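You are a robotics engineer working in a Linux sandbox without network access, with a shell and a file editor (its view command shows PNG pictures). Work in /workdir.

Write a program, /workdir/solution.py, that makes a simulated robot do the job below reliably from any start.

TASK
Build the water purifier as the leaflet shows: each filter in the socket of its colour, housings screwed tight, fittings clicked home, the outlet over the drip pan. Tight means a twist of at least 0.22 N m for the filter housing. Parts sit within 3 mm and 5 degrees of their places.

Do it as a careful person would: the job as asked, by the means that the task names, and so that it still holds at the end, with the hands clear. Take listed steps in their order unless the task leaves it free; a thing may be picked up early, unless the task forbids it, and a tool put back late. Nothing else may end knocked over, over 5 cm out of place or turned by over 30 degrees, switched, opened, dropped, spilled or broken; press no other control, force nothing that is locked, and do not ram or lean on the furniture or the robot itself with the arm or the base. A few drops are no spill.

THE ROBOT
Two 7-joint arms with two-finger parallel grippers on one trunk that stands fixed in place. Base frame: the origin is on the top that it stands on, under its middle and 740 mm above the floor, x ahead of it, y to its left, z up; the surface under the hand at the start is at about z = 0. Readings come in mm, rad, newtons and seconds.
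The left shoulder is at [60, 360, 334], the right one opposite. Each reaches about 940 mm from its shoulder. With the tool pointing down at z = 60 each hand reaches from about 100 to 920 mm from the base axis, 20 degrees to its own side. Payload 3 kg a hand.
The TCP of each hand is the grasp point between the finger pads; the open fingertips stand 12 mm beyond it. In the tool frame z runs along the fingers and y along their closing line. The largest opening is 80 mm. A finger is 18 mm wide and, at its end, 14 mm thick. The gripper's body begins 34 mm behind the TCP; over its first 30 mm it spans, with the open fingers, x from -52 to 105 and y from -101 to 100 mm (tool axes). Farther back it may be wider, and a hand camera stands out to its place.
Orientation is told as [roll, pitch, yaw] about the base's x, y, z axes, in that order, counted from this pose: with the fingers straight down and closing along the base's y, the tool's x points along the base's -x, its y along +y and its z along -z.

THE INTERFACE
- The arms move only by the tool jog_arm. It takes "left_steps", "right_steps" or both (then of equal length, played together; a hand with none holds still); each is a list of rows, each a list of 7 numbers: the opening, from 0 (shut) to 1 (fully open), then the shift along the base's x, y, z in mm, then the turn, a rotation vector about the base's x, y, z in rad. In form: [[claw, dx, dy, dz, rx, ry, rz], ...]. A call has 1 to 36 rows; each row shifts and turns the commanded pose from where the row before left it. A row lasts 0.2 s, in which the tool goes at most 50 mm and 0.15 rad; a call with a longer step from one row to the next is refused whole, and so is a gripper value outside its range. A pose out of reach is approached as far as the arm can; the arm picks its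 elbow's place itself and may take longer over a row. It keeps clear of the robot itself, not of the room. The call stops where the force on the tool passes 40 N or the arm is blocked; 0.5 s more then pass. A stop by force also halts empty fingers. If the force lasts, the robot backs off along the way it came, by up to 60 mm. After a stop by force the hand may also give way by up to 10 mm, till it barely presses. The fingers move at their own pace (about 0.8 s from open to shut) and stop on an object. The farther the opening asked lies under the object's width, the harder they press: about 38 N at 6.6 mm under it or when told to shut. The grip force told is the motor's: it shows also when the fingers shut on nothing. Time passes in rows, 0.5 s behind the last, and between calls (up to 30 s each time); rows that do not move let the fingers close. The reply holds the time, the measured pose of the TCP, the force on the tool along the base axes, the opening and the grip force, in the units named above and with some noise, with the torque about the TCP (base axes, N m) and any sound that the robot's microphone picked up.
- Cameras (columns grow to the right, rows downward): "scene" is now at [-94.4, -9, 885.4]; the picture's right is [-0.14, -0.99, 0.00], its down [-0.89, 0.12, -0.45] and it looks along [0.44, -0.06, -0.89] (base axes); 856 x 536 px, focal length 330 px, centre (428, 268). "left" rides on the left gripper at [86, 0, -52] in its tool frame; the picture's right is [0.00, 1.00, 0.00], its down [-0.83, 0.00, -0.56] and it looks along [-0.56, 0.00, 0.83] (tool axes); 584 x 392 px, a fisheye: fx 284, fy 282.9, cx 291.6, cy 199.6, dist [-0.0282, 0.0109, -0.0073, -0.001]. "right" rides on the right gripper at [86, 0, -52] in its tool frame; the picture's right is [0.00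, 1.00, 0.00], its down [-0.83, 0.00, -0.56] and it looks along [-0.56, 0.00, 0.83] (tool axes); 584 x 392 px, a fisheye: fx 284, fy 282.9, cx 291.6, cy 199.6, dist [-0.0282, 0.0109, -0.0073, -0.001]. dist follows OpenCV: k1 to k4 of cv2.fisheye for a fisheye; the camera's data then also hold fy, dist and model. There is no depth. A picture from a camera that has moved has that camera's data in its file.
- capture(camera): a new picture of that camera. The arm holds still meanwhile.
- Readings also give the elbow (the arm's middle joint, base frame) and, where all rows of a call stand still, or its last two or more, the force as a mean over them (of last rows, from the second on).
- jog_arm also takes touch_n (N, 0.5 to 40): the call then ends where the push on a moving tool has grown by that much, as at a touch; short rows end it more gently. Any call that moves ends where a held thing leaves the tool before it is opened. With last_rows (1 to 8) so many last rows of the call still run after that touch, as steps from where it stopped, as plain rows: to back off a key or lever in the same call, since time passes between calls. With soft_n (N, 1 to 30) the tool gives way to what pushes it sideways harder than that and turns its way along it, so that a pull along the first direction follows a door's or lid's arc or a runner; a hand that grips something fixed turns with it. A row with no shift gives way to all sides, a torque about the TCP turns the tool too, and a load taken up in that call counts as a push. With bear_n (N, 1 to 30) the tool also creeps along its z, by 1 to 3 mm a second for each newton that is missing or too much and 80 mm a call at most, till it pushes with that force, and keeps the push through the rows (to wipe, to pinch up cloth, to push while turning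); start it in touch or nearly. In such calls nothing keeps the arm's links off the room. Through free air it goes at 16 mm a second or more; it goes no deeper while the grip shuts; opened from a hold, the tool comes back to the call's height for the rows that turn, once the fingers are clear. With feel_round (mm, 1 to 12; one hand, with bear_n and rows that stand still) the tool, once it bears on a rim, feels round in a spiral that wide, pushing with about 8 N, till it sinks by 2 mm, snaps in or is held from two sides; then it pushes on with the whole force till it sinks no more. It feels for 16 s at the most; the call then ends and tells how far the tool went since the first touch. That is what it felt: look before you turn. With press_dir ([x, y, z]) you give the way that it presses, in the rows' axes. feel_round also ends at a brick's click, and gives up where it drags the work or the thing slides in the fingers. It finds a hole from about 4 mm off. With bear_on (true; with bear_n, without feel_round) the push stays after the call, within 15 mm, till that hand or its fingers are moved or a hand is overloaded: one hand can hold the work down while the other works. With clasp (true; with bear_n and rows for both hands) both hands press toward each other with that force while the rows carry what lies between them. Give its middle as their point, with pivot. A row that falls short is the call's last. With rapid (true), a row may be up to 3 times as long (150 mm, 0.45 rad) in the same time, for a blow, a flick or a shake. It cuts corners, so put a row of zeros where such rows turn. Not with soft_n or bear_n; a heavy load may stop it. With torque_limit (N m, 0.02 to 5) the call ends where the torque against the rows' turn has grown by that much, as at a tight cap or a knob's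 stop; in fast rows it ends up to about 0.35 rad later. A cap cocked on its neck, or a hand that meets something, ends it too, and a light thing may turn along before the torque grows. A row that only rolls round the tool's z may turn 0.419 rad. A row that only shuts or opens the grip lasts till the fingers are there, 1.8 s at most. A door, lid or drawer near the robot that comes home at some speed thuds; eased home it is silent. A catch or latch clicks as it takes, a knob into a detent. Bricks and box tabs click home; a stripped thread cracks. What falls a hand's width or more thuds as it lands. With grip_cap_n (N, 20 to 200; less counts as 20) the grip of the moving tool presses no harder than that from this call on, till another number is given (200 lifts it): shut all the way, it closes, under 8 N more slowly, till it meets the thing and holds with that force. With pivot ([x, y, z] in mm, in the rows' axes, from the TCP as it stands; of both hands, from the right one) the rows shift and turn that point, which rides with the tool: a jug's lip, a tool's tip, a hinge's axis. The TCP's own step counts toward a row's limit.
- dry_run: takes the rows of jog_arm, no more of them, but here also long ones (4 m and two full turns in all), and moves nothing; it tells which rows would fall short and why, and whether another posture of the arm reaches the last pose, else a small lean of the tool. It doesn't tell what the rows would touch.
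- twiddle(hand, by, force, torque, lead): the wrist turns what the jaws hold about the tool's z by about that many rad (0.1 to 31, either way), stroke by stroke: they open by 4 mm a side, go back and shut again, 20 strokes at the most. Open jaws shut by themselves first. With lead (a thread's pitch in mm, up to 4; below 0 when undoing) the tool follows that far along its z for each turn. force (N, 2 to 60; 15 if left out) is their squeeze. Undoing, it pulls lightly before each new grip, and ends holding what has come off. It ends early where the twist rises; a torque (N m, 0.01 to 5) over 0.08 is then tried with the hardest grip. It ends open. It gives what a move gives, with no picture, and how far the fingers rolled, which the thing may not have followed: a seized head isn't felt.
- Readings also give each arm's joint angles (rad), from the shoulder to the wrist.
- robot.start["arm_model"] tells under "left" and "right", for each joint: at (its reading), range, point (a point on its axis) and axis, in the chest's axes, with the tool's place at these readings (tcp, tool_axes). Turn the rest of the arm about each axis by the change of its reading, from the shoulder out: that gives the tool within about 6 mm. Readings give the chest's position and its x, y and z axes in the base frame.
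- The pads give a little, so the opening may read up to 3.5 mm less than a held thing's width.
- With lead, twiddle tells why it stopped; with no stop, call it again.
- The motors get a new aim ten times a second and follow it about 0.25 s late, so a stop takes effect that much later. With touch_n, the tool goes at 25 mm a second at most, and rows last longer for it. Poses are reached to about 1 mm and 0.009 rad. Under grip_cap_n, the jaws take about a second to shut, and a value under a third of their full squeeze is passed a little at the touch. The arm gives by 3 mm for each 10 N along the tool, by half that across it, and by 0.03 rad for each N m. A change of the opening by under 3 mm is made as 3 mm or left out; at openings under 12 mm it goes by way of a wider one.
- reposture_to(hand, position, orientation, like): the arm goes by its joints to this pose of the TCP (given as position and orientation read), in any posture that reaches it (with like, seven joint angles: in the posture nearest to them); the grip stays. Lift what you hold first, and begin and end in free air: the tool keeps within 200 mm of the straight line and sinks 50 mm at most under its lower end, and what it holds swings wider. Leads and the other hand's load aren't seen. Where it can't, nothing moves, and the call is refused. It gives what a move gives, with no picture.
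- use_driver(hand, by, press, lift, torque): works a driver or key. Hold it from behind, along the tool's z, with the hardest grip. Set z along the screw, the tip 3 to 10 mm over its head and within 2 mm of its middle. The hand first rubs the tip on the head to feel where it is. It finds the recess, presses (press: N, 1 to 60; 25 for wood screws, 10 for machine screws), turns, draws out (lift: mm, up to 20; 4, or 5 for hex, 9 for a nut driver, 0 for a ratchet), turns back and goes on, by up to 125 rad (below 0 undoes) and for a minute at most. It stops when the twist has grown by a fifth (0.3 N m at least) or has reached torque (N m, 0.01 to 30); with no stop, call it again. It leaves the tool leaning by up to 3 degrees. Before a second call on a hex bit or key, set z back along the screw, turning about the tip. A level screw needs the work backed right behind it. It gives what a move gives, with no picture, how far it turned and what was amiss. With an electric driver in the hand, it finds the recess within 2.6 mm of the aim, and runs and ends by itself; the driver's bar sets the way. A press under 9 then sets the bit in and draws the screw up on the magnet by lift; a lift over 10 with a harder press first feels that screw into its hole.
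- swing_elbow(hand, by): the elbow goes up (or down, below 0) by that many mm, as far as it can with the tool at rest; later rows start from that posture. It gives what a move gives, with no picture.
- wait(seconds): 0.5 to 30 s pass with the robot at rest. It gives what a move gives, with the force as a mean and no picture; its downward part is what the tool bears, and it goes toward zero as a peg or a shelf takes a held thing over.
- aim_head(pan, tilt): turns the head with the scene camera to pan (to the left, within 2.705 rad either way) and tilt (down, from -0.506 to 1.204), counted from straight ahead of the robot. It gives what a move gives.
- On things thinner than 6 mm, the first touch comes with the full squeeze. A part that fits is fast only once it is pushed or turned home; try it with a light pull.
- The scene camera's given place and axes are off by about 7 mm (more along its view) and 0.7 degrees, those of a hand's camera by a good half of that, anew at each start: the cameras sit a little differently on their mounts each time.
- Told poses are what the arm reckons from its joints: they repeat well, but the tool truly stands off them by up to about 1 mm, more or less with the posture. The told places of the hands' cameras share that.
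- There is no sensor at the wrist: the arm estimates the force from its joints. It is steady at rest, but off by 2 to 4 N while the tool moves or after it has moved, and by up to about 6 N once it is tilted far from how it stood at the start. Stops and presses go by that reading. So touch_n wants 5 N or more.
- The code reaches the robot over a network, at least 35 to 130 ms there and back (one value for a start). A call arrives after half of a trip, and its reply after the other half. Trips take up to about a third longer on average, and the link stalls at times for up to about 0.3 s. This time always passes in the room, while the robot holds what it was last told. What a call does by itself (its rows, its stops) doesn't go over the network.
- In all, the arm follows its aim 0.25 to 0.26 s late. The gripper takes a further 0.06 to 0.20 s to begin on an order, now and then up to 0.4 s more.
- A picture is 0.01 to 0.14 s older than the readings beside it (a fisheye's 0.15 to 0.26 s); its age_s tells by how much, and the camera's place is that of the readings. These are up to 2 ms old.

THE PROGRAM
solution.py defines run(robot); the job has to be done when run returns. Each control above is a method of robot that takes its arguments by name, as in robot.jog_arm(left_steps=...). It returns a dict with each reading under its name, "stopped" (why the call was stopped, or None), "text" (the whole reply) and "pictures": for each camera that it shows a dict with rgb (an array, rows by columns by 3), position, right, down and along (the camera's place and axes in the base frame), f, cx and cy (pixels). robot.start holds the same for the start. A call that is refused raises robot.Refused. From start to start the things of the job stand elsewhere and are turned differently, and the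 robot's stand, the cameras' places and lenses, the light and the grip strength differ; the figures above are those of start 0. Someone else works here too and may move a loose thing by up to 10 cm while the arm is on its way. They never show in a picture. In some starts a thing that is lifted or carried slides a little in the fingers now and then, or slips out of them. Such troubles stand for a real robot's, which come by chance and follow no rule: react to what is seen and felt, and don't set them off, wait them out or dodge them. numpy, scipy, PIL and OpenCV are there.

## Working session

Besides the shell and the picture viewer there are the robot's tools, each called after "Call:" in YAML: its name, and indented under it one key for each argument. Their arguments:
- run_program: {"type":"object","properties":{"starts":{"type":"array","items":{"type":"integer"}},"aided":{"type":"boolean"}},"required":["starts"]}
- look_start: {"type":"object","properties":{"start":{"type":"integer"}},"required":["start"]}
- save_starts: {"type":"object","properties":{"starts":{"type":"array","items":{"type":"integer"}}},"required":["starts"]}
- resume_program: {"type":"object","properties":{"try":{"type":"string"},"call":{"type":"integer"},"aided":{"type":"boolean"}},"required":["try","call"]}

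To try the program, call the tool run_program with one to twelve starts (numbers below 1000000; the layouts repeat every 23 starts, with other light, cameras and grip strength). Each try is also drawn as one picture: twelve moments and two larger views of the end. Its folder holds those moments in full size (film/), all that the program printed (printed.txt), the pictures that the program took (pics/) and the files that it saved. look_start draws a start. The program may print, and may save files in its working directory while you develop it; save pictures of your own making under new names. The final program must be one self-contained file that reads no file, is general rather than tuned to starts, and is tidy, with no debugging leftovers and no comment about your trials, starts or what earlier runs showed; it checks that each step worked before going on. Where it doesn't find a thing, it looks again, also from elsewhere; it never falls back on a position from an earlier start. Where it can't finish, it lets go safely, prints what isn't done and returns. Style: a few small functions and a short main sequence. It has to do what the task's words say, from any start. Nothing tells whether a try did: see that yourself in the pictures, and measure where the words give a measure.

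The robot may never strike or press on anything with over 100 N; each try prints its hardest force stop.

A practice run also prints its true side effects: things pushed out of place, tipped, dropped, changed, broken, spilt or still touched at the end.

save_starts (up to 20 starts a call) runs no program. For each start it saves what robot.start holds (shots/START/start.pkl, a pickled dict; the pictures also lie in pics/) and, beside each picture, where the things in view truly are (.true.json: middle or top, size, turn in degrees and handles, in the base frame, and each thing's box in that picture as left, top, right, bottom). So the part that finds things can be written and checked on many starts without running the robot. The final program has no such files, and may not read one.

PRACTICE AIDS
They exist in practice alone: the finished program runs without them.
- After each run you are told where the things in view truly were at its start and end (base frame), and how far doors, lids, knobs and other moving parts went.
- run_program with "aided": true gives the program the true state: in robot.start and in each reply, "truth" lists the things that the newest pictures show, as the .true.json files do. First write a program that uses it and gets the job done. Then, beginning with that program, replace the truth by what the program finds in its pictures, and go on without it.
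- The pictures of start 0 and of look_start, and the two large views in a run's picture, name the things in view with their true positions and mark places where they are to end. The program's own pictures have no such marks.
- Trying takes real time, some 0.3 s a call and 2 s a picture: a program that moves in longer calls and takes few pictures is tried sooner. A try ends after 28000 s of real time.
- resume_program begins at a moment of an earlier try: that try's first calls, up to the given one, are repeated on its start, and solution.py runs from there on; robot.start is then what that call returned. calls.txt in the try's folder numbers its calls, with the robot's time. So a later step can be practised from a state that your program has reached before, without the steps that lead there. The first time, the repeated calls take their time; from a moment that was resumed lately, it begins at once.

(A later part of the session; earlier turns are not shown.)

View /workdir/v/m0.png

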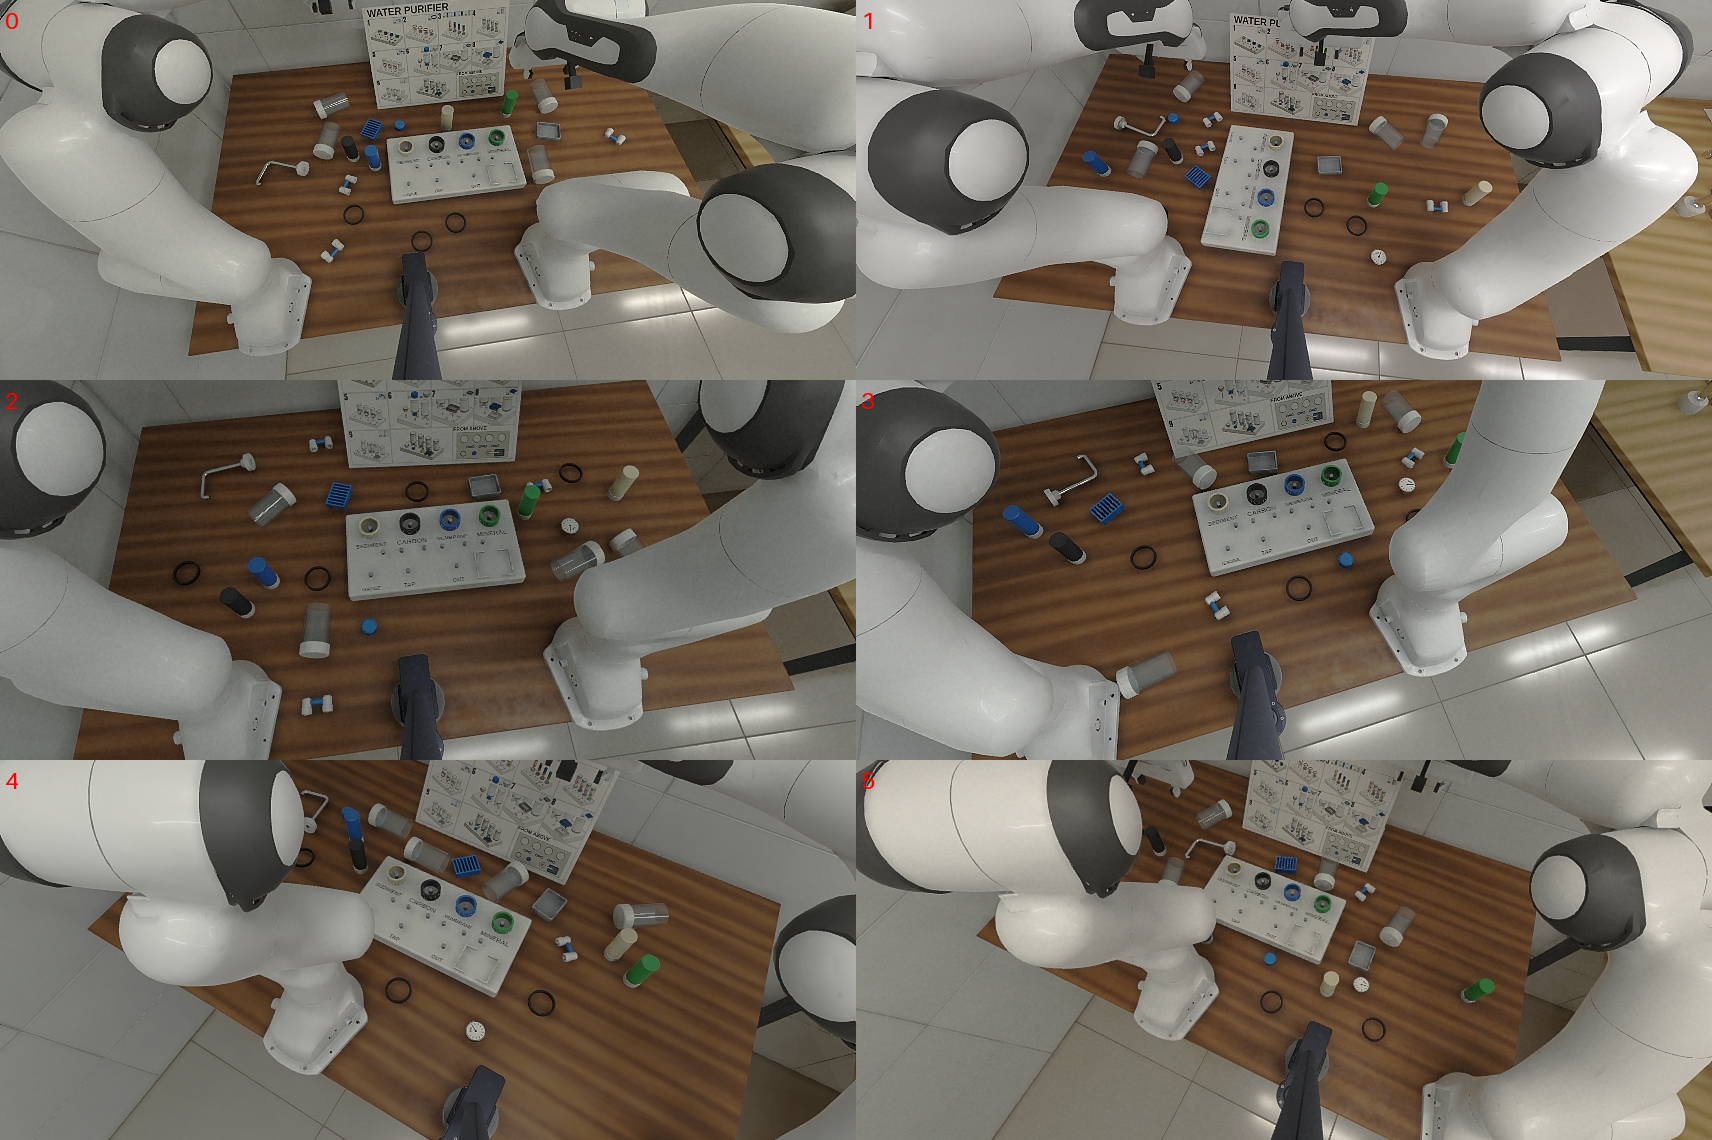

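View /workdir/v/m1.png

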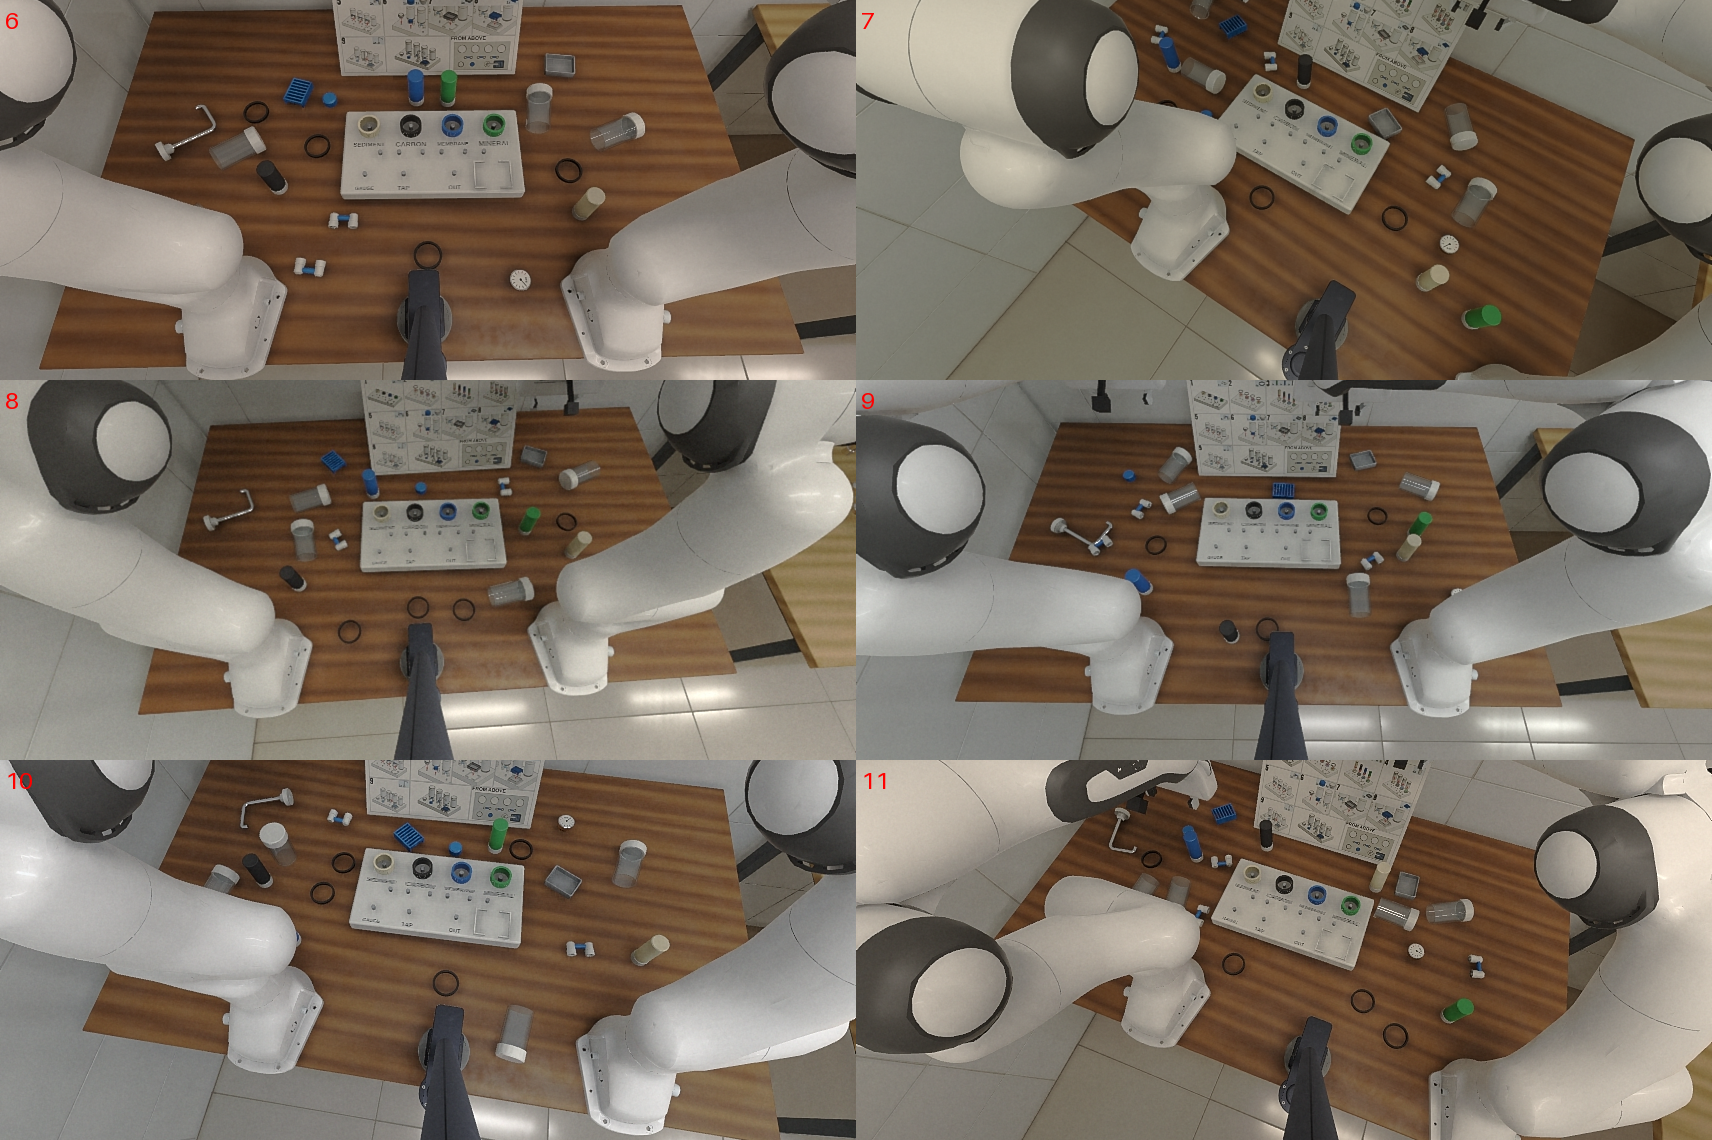

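View /workdir/v/m2.png

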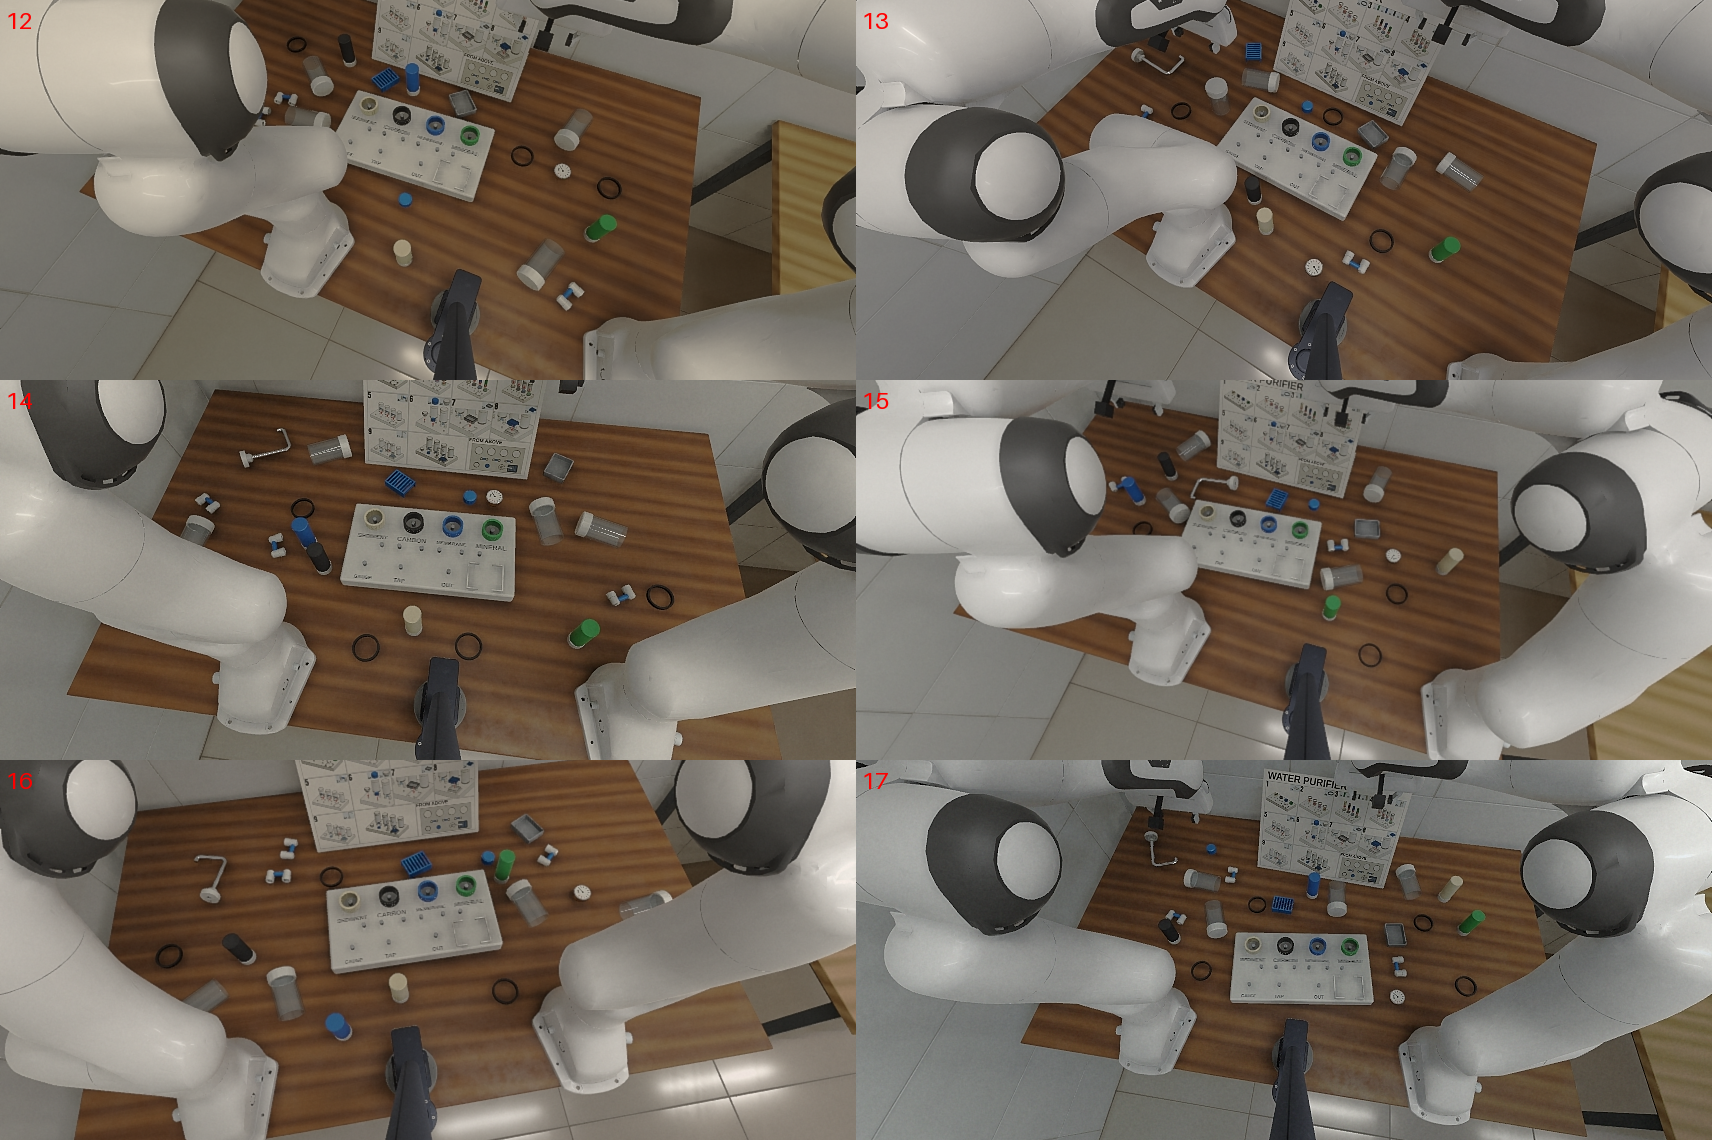

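View /workdir/v/m3.png

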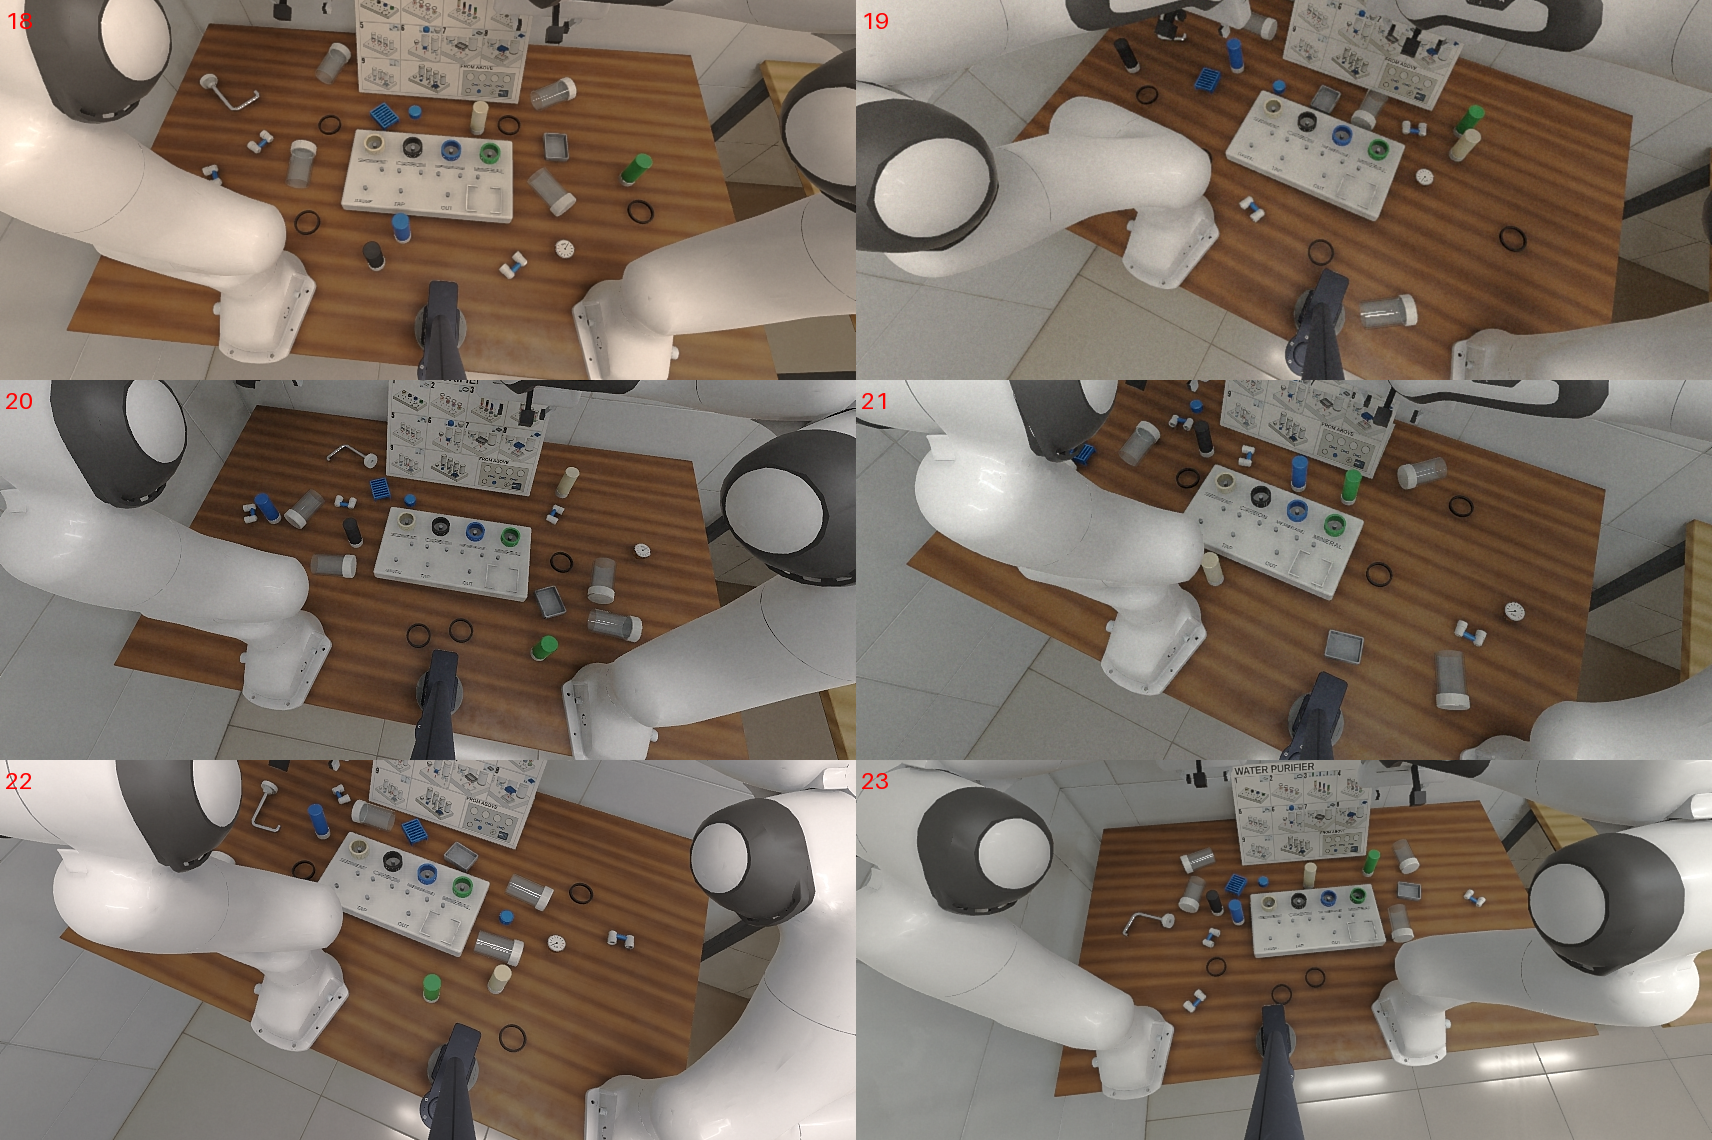

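```bash
cd /workdir; cat > xlib.py <<'E'
import numpy as np, pickle, time
from scipy.spatial.transform import Rotation as Rot
R0=np.diag([-1.,1,-1])
def rpy(o): return Rot.from_euler('xyz',o).as_matrix()@R0
def torpy(R): return Rot.from_matrix(R@R0).as_euler('xyz')
def rv(v): return Rot.from_rotvec(v).as_matrix()
def Rz(a): return rv([0,0,a])
def Ry(a): return rv([0,a,0])
def Rx(a): return rv([a,0,0])
class X:
    def __init__(s,robot):
        s.r=robot; s.last=robot.start; s.n=0
        s.claw={h:min(1,robot.start[h+'_finger_gap']/80) for h in('left','right')}
    def pose(s,h): return np.array(s.last[h+'_position']),rpy(s.last[h+'_orientation'])
    def call(s,name,**k):
        s.last=getattr(s.r,name)(**k); return s.last
    def show(s,h,tag=''):
        L=s.last
        print(tag,'t',L['time'],L[h+'_position'],L[h+'_orientation'],'F',L[h+'_force'],'M',L[h+'_moment'],'gap',L[h+'_finger_gap'],L[h+'_finger_force'],'stop',L['stopped'],[l for l in L['text'].split('\n') if not l.startswith(('left_','right_','time','chest','head'))])
    def go(s,h,p=None,R=None,claw=None,step=40,rstep=0.13,**k):
        p0,Ra=s.pose(h)
        p=p0 if p is None else np.array(p,float); R=Ra if R is None else R
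        if claw is not None: s.claw[h]=claw
        w=Rot.from_matrix(R@Ra.T).as_rotvec(); d=p-p0
        n=int(max(1,np.ceil(np.linalg.norm(d)/step),np.ceil(np.linalg.norm(w)/rstep)))
        rows=[[s.claw[h],*(d/n),*(w/n)]]*n
        while rows:
            r=s.call('jog_arm',**{h+'_steps':[[float(x) for x in q] for q in rows[:36]]},**k); rows=rows[36:]
            if r['stopped']: print('STOP',r['stopped']); break
        return r
    def rel(s,h,d,**k): return s.go(h,s.pose(h)[0]+np.array(d,float),**k)
    def grip(s,h,c,**k):
        s.claw[h]=c
        return s.call('jog_arm',**{h+'_steps':[[c,0,0,0,0,0,0]]},**k)
    def cap(s,c,name=None):
        r=s.r.capture(camera=c)
        if name: pickle.dump(r,open(name+'.pkl','wb'))
        return r['pictures'][c]
    def lookat(s,h,target,dist,yaw,elev,**k):
        # camera looks along direction (yaw, elev below horizontal) at target
        R=Rz(yaw)@Ry(elev-np.arctan2(.8258,.5639))@R0
        a=R@np.array([-.5639,0,.8258])
        p=np.array(target)-a*dist-R@np.array([86,0,-52])
        return s.go(h,p,R,**k)
E
cat > solution.py <<'E'
import sys; sys.path.insert(0,'/workdir')
from xlib import *
def run(robot):
    x=X(robot)
    print(robot.start.keys(), [a for a in dir(robot) if not a.startswith('_')])
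    print(robot.start.get('truth'))
    t=time.time()
    r=x.go('left',[450,350,350]); print(time.time()-t, r.keys(), list(r['pictures'])); print(r['text'])
    x.go('right',[300,-250,380])
    for y in(-50,-150,-250):
      for z in (230,140,50):
        x.lookat('right',[570+z*0.25,y,z],210,0,0.45 if z>100 else 0.75); x.show('right')
        x.cap('right',f'leaf_{y}_{z}')
    x.lookat('right',[335,-150,30],300,0,1.2); x.cap('right','base0')
    x.lookat('right',[335,-60,30],200,0,1.1); x.cap('right','base1')
    x.lookat('right',[335,-240,30],200,0,1.1); x.cap('right','base2')
E
```

```text
(no output)
```

Call:
run_program:
  starts: [0]
  aided: true

```text
start 0: the program ran to its end; ended at 24 s after 26 calls; force stops 0; side effects: none; picture: runs/004_start0/film.png
truly, at the start (base frame, mm): purifier base middle [335.0, -150.0, 31.0], turned -90.0 degrees; gasket middle [222.0, 152.0, 4.0], turned 126.0 degrees; sediment filter middle [475.0, -150.0, 48.0], turned -61.0 degrees; gasket middle [162.0, -126.0, 4.0], turned -73.0 degrees; carbon filter middle [407.0, 145.0, 48.0], turned -2.0 degrees; gasket middle [123.0, -27.0, 4.0], turned 76.0 degrees; membrane filter middle [368.0, 82.0, 48.0], turned -120.0 degrees; gasket middle [143.0, -585.0, 4.0], turned 117.0 degrees; mineral filter middle [503.0, -351.0, 48.0], turned 84.0 degrees; drip pan middle [412.0, -464.0, 9.0], turned 74.0 degrees; drip grid middle [491.0, 84.0, 10.0], turned -29.0 degrees; filter housing middle [458.0, 217.0, 29.0], turned -17.0 degrees; filter housing middle [535.0, -479.0, 29.0], turned 6.0 degrees; filter housing middle [589.0, 202.0, 29.0], turned -70.0 degrees; filter housing middle [293.0, -397.0, 29.0], turned -3.0 degrees; pressure gauge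 middle [176.0, -374.0, 13.0], turned -160.0 degrees
truly, at the end (base frame, mm): purifier base middle [335.0, -150.0, 31.0], turned -90.0 degrees; gasket middle [222.0, 152.0, 4.0], turned 126.0 degrees; sediment filter middle [475.0, -150.0, 48.0], turned -61.0 degrees; gasket middle [162.0, -126.0, 4.0], turned -73.0 degrees; carbon filter middle [407.0, 145.0, 48.0], turned -2.0 degrees; gasket middle [123.0, -27.0, 4.0], turned 76.0 degrees; membrane filter middle [368.0, 82.0, 48.0], turned -120.0 degrees; mineral filter middle [503.0, -351.0, 48.0], turned 84.0 degrees; drip pan middle [412.0, -464.0, 9.0], turned 74.0 degrees; drip grid middle [491.0, 84.0, 10.0], turned -29.0 degrees; filter housing middle [458.0, 217.0, 29.0], turned -17.0 degrees; filter housing middle [535.0, -479.0, 29.0], turned 6.0 degrees; filter housing middle [589.0, 202.0, 29.0], turned -70.0 degrees; filter housing middle [293.0, -397.0, 29.0], turned -3.0 degrees; pressure gauge middle [176.0, -374.0, 13.0], turned -160.0 degrees; flow knob middle [495.0, -4.0, 10.0], turned 88.0 degrees
', 'truth', 'pictures']) []
time: 2.2
left_position: [448.9, 350.5, 349.5]
left_orientation: [-0.003, -0.002, 0.0]
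left_force: [0.2, -1.2, 0.2]
left_moment: [0.28, 0.03, -0.11]
left_finger_gap: 80.0
left_finger_force: 0.1
left_joint angles: [0.077, -0.506, -0.049, 2.531, -0.024, 1.115, 0.044]
left_elbow: [-21.0, 370.0, 650.1]
right_position: [398.8, -359.9, 306.7]
right_orientation: [-0.002, 0.002, 0.001]
right_force: [-0.6, 0.1, 0.1]
right_moment: [0.03, -0.06, -0.1]
right_finger_gap: 80.0
right_finger_force: 0.0
right_joint angles: [-0.01, -0.639, 0.012, 2.74, 0.005, 1.04, -0.005]
right_elbow: [-61.9, -358.0, 637.1]
left joints allow a turn about the tool's z of: [4.538, -2.967]
chest position: [0.1, 0.1, 334.1]
chest axes: [[1.0, 0.0, 0.0], [0.0, 1.0, 0.0], [0.0, 0.0, 1.0]]
head pan, tilt: [-0.136, 1.108]
 t 6.1 [539.0, -49.8, 320.2] [0.0, -0.517, 0.003] F [-0.7, 1.5, -1.3] M [-0.09, -0.19, -0.14] gap 80.0 0.2 stop None ["right joints allow a turn about the tool's z of: [2.094, -4.538]"]
 t 7.6 [516.2, -50.6, 227.7] [0.0, -0.522, 0.0] F [-3.1, 2.0, -2.0] M [-0.19, -0.31, -0.07] gap 80.0 0.1 stop None ["right joints allow a turn about the tool's z of: [0.524, -5.236]"]
 t 8.9 [525.2, -49.0, 162.0] [-0.002, -0.216, 0.002] F [-0.7, 2.6, -1.1] M [-0.32, -0.14, 0.06] gap 80.0 0.1 stop None ["right joints allow a turn about the tool's z of: [1.047, -5.061]"]
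 t 10.7 [538.3, -151.0, 319.6] [0.005, -0.531, -0.003] F [-0.6, 1.8, -1.4] M [-0.16, -0.14, -0.14] gap 80.0 0.0 stop None ["right joints allow a turn about the tool's z of: [2.269, -4.538]"]
 t 12.1 [516.0, -149.2, 228.2] [-0.005, -0.519, 0.0] F [-0.8, 1.1, 0.7] M [-0.13, 0.05, 0.05] gap 80.0 0.1 stop None ["right joints allow a turn about the tool's z of: [2.443, -4.712]"]
 t 13.5 [524.3, -150.8, 160.8] [0.005, -0.22, 0.0] F [0.5, 0.3, 0.8] M [-0.08, 0.18, -0.06] gap 80.0 0.0 stop None ["right joints allow a turn about the tool's z of: [2.443, -4.189]"]
 t 15.5 [539.0, -250.2, 319.7] [0.0, -0.521, -0.002] F [1.2, 2.8, -1.0] M [-0.36, 0.18, -0.25] gap 80.0 0.0 stop None ["right joints allow a turn about the tool's z of: [1.396, -4.712]"]
 t 16.8 [515.7, -249.4, 229.2] [0.002, -0.521, -0.002] F [0.9, 3.4, 1.3] M [-0.32, 0.22, -0.17] gap 80.0 0.1 stop None ["right joints allow a turn about the tool's z of: [0.873, -4.887]"]
 t 18.3 [524.6, -249.9, 161.2] [-0.001, -0.221, 0.002] F [0.5, 2.2, 0.8] M [-0.18, 0.14, 0.11] gap 80.0 0.1 stop None ["right joints allow a turn about the tool's z of: [2.618, -3.84]"]
```

```bash
cd /workdir; ls -R runs/004_start0 | head -80; head -c 5000 runs/004_start0/printed.txt; echo; cat runs/004_start0/calls.txt | head -8; cat runs/004_start0/pics/*right.json | head -3
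```

```text
runs/004_start0:
base0.pkl
base1.pkl
base2.pkl
calls.txt
film
film.png
leaf_-150_140.pkl
leaf_-150_230.pkl
leaf_-150_50.pkl
leaf_-250_140.pkl
leaf_-250_230.pkl
leaf_-250_50.pkl
leaf_-50_140.pkl
leaf_-50_230.pkl
leaf_-50_50.pkl
pics
printed.txt
solution.py

runs/004_start0/film:
00_0s.png
01_0s.png
02_6s.png
03_6s.png
04_12s.png
05_12s.png
06_18s.png
07_18s.png
08_24s.png
09_24s.png
10_24s.png
11_24s.png

runs/004_start0/pics:
000_left.json
000_left.png
000_right.json
000_right.png
000_scene.json
000_scene.png
005_right.json
005_right.png
007_right.json
007_right.png
009_right.json
009_right.png
011_right.json
011_right.png
014_right.json
014_right.png
016_right.json
016_right.png
018_right.json
018_right.png
020_right.json
020_right.png
023_right.json
023_right.png
025_right.json
025_right.png
027_right.json
027_right.png
030_right.json
030_right.png
dict_keys(['stopped', 'text', 'time', 'left_position', 'left_orientation', 'left_force', 'left_moment', 'left_finger_gap', 'left_finger_force', 'left_joint angles', 'left_elbow', 'right_position', 'right_orientation', 'right_force', 'right_moment', 'right_finger_gap', 'right_finger_force', 'right_joint angles', 'right_elbow', 'chest position', 'chest axes', 'head pan, tilt', 'truth', 'pictures', 'arm_model']) ['Refused', 'start']
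[{'name': 'purifier base', 'centre': [335.0, -150.0, 31.0], 'size': [380.0, 200.0, 62.0], 'yaw': -90.0, 'tilt': 0, 'foot_top_z': [0.0, 62.0]}, {'name': 'gasket', 'centre': [222.0, 152.0, 4.0], 'size': [57.0, 57.0, 8.0], 'yaw': 126.0, 'tilt': 0, 'foot_top_z': [0.0, 8.0]}, {'name': 'sediment filter', 'centre': [475.0, -150.0, 48.0], 'size': [36.0, 36.0, 96.0], 'yaw': -61.0, 'tilt': 0, 'foot_top_z': [0.0, 96.0]}, {'name': 'gasket', 'centre': [162.0, -126.0, 4.0], 'size': [57.0, 57.0, 8.0], 'yaw': -73.0, 'tilt': 0, 'foot_top_z': [0.0, 8.0]}, {'name': 'carbon filter', 'centre': [407.0, 145.0, 48.0], 'size': [36.0, 36.0, 96.0], 'yaw': -2.0, 'tilt': 0, 'foot_top_z': [0.0, 96.0]}, {'name': 'gasket', 'centre': [123.0, -27.0, 4.0], 'size': [57.0, 57.0, 8.0], 'yaw': 76.0, 'tilt': 0, 'foot_top_z': [0.0, 8.0]}, {'name': 'membrane filter', 'centre': [368.0, 82.0, 48.0], 'size': [36.0, 36.0, 96.0], 'yaw': -120.0, 'tilt': 0, 'foot_top_z': [0.0, 96.0]}, {'name': 'gasket', 'centre': [143.0, -585.0, 4.0], 'size': [57.0, 57.0, 8.0], 'yaw': 117.0, 'tilt': 0, 'foot_top_z': [0.0, 8.0]}, {'name': 'mineral filter', 'centre': [503.0, -351.0, 48.0], 'size': [36.0, 36.0, 96.0], 'yaw': 84.0, 'tilt': 0, 'foot_top_z': [0.0, 96.0]}, {'name': 'drip pan', 'centre': [412.0, -464.0, 9.0], 'size': [71.0, 55.0, 18.0], 'yaw': 74.0, 'tilt': 0, 'foot_top_z': [0.0, 18.0]}, {'name': 'drip grid', 'centre': [491.0, 84.0, 10.0], 'size': [62.0, 46.0, 20.0], 'yaw': -29.0, 'tilt': 0, 'foot_top_z': [0.0, 20.0]}, {'name': 'filter housing', 'centre': [458.0, 217.0, 29.0], 'size': [58.0, 58.0, 101.0], 'yaw': -17.0, 'tilt': 89, 'foot_top_z': [-1.0, 58.0]}, {'name': 'filter housing', 'centre': [535.0, -479.0, 29.0], 'size': [58.0, 58.0, 101.0], 'yaw': 6.0, 'tilt': 89, 'foot_top_z': [-1.0, 58.0]}, {'name': 'filter housing', 'centre':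 [589.0, 202.0, 29.0], 'size': [58.0, 58.0, 101.0], 'yaw': -70.0, 'tilt': 89, 'foot_top_z': [-1.0, 58.0]}, {'name': 'filter housing', 'centre': [293.0, -397.0, 29.0], 'size': [58.0, 58.0, 101.0], 'yaw': -3.0, 'tilt': 89, 'foot_top_z': [-1.0, 58.0]}, {'name': 'pressure gauge', 'centre': [176.0, -374.0, 13.0], 'size': [40.0, 40.0, 26.0], 'yaw': -160.0, 'tilt': 0, 'foot_top_z': [0.0, 26.0]}]
1.3743336200714111 dict_keys(['stopped', 'text', 'time', 'left_position', 'left_orientation', 'left_force', 'left_moment', 'left_finger_gap', 'left_finger_force', 'left_joint angles', 'left_elbow', 'right_position', 'right_orientation', 'right_force', 'right_moment', 'right_finger_gap', 'right_finger_force', 'right_joint angles', 'right_elbow', "left joints allow a turn about the tool's z of", 'chest position', 'chest axes', 'head pan, tilt', 'truth', 'pictures']) []
time: 2.2
left_position: [448.9, 350.5, 349.5]
left_orientation: [-0.003, -0.002, 0.0]
left_force: [0.2, -1.2, 0.2]
left_moment: [0.28, 0.03, -0.11]
left_finger_gap: 80.0
left_finger_force: 0.1
left_joint angles: [0.077, -0.506, -0.049, 2.531, -0.024, 1.115, 0.044]
left_elbow: [-21.0, 370.0, 650.1]
right_position: [398.8, -359.9, 306.7]
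right_orientation: [-0.002, 0.002, 0.001]
right_force: [-0.6, 0.1, 0.1]
right_moment: [0.03, -0.06, -0.1]
right_finger_gap: 80.0
right_finger_force: 0.0
right_joint angles: [-0.01, -0.639, 0.012, 2.74, 0.005, 1.04, -0.005]
right_elbow: [-61.9, -358.0, 637.1]
left joints allow a turn about the tool's z of: [4.538, -2.967]
chest position: [0.1, 0.1, 334.1]
chest axes: [[1.0, 0.0, 0.0], [0.0, 1.0, 0.0], [0.0, 0.0, 1.0]]
head pan, tilt: [-0.136, 1.108]
 t 6.1 [539.0, -49.8, 320.2] [0.0, -0.517, 0.003] F [-0.7, 1.5, -1.3] M [-0.09, -0.19, -0.14] gap 80.0 0.2 stop None ["right joints allow a turn about the tool's z of: [2.094, -4.538]"]
 t 7.6 [516.2, -50.6, 227.7] [0.0, -0.522, 0.0] F [-3.1, 2.0, -2.0] M [-0.19, -0.31, -0.07] gap 80.0 0.1 stop None ["right joints allow a turn about the tool's z of: [0.524, -5.236]"]
 t 8.9 [525.2, -49.0, 162.0] [-0.002, -0.216, 0.002] F [-0.7, 2.6, -1.1] M [-0.32, -0.14, 0.06] gap 80.0 0.1 stop None ["right joints allow a turn about the tool's z of: [1.047, -5.061]"]
 t 10.7 [538.3, -151.0, 319.6] [0.005, -0.531, -0.003] F [-0.6, 1.8, -1.4] M [-0.16, -0.14, -0.14] gap 80.0 0.0 stop None ["right joints allow a turn about the tool's z of: [2.269, -4.538]"]
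 t 12.1 [516.0, -149.2, 228.2] [-0.005, -0.519, 0.0] F [-0.8, 1.1, 0.7] M [-0.13, 0.05, 0.05] gap 80.0 0.1 stop None ["right joints allow a turn about the tool's z of: [2.443, -4.712]"]
 t 13.5 [524.3, -150.8, 160.8] [0.005, -0.22, 0.0] F [0.5, 0.3, 0.8] M [-0.08, 0.18, -0.06] gap 80.0 0.0 stop None ["right joints allow a turn about the tool's z of: 
1 2.2 s jog_arm
2 3.8 s jog_arm
3 6.1 s jog_arm
4 6.2 s capture
5 7.6 s jog_arm
6 7.7 s capture
7 8.9 s jog_arm
8 9.0 s capture
{"position": [312.0, -359.9, 358.2], "right": [-0.001, 1.0, -0.0026], "down": [0.8262, 0.0022, 0.5635], "along": [0.5635, -0.0016, -0.8262], "f": 284.0, "cx": 291.6, "cy": 199.6, "fy": 282.9, "dist": [-0.0282, 0.0109, -0.0073, -0.001], "model": "fisheye", "age_s": 0.197}{"position": [437.7, -50.2, 322.1], "right": [-0.0037, 1.0, 0.0002], "down": [0.4394, 0.0016, 0.8983], "along": [0.8982, 0.0034, -0.4394], "f": 284.0, "cx": 291.6, "cy": 199.6, "fy": 282.9, "dist": [-0.0282, 0.0109, -0.0073, -0.001], "model": "fisheye", "age_s": 0.195}{"position": [415.1, -50.3, 229.2], "right": [0.001, 1.0, -0.0004], "down": [0.4354, -0.0001, 0.9002], "along": [0.9002, -0.0011, -0.4354], "f": 284.0, "cx": 291.6, "cy": 199.6, "fy": 282.9, "dist": [-0.0282, 0.0109, -0.0073, -0.001], "model": "fisheye", "age_s": 0.209}{"position": [428.9, -49.0, 193.5], "right": [-0.001, 1.0, -0.0022], "down": [0.6846, 0.0022, 0.7289], "along": [0.7289, -0.0008, -0.6846], "f": 284.0, "cx": 291.6, "cy": 199.6, "fy": 282.9, "dist": [-0.0282, 0.0109, -0.0073, -0.001], "model": "fisheye", "age_s": 0.189}{"position": [436.9, -150.6, 320.2], "right": [0.0018, 1.0, 0.0048], "down": [0.4281, -0.0051, 0.9037], "along": [0.9037, 0.0004, -0.4281], "f": 284.0, "cx": 291.6, "cy": 199.6, "fy": 282.9, "dist": [-0.0282, 0.0109, -0.0073, -0.001], "model":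 "fisheye", "age_s": 0.186}{"position": [415.0, -148.8, 229.9], "right": [0.0036, 1.0, -0.0039], "down": [0.438, 0.0019, 0.899], "along": [0.899, -0.0049, -0.438], "f": 284.0, "cx": 291.6, "cy": 199.6, "fy": 282.9, "dist": [-0.0282, 0.0109, -0.0073, -0.001], "model": "fisheye", "age_s": 0.2}{"position": [428.3, -151.0, 192.1], "right": [-0.0003, 1.0, 0.0059], "down": [0.683, -0.004, 0.7304], "along": [0.7304, 0.0042, -0.683], "f": 284.0, "cx": 291.6, "cy": 199.6, "fy": 282.9, "dist": [-0.0282, 0.0109, -0.0073, -0.001], "model": "fisheye", "age_s": 0.187}{"position": [437.9, -249.9, 321.3], "right": [0.0011, 1.0, 0.0008], "down": [0.4351, -0.0012, 0.9004], "along": [0.9004, -0.0007, -0.4351], "f": 284.0, "cx": 291.6, "cy": 199.6, "fy": 282.9, "dist": [-0.0282, 0.0109, -0.0073, -0.001], "model": "fisheye", "age_s": 0.194}{"position": [414.8, -249.0, 230.8], "right": [0.0011, 1.0, 0.0018], "down": [0.435, -0.0021, 0.9005], "along": [0.9005, -0.0001, -0.435], "f": 284.0, "cx": 291.6, "cy": 199.6, "fy": 282.9, "dist": [-0.0282, 0.0109, -0.0073, -0.001], "model": "fisheye", "age_s": 0.194}{"position": [428.6, -249.9, 192.3], "right": [-0.0009, 1.0, -0.0021], "down": [0.6819, 0.0022, 0.7314], "along": [0.7314, -0.0008, -0.6819], "f": 284.0, "cx": 291.6, "cy": 199.6, "fy": 282.9, "dist": [-0.0282, 0.0109, -0.0073, -0.001], "model": "fisheye", "age_s": 0.208}{"position": [224.9, -150.1, 309.1], "right": [0.002, 1.0, -0.0045], "down": [0.9295, -0.0002, 0.3689], "along": [0.3689, -0.005, -0.9294], "f": 284.0, "cx": 291.6, "cy": 199.6, "fy": 282.9, "dist": [-0.0282, 0.0109, -0.0073, -0.001], "model": "fisheye", "age_s": 0.219}{"position": [244.4, -59.0, 208.4], "right": [-0.002, 1.0, -0.0015], "down": [0.8949, 0.0025, 0.4461], "along": [0.4461, -0.0005, -0.8949], "f": 284.0, "cx": 291.6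, "cy": 199.6, "fy": 282.9, "dist": [-0.0282, 0.0109, -0.0073, -0.001], "model": "fisheye", "age_s": 0.199}{"position": [242.5, -240.3, 208.1], "right": [-0.0034, 0.9999, 0.0096], "down": [0.8892, -0.0013, 0.4576], "along": [0.4576, 0.0102, -0.8891], "f": 284.0, "cx": 291.6, "cy": 199.6, "fy": 282.9, "dist": [-0.0282, 0.0109, -0.0073, -0.001], "model": "fisheye", "age_s": 0.203}
```

```bash
cd /workdir; cat > mont.py <<'E'
import sys
from PIL import Image, ImageDraw
def mont(files,out,cols=3,scale=1.0,rot=False,crop=None):
    ims=[]
    for f in files:
        im=Image.open(f).convert('RGB')
        if crop: im=im.crop(crop)
        if rot: im=im.rotate(180)
        im=im.resize((int(im.width*scale),int(im.height*scale)),Image.LANCZOS)
        ImageDraw.Draw(im).text((3,3),f.split('/')[-1],fill='yellow')
        ims.append(im)
    w=max(i.width for i in ims);h=max(i.height for i in ims)
    W=Image.new('RGB',(w*min(cols,len(ims)),h*((len(ims)+cols-1)//cols)))
    for k,im in enumerate(ims): W.paste(im,((k%cols)*w,(k//cols)*h))
    W.save(out)
if __name__=='__main__':
    import argparse
    a=argparse.ArgumentParser(); a.add_argument('f',nargs='+'); a.add_argument('-c',type=int,default=3); a.add_argument('-s',type=float,default=1); a.add_argument('-r',action='store_true'); a.add_argument('-o',default='v/a.png'); a.add_argument('-b',type=int,nargs=4)
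    a=a.parse_args(); mont(a.f,a.o,a.c,a.s,a.r,a.b)
E
python3 mont.py -r $(ls runs/004_start0/pics/*right.png | tail -12)
```

```text
(no output)
```

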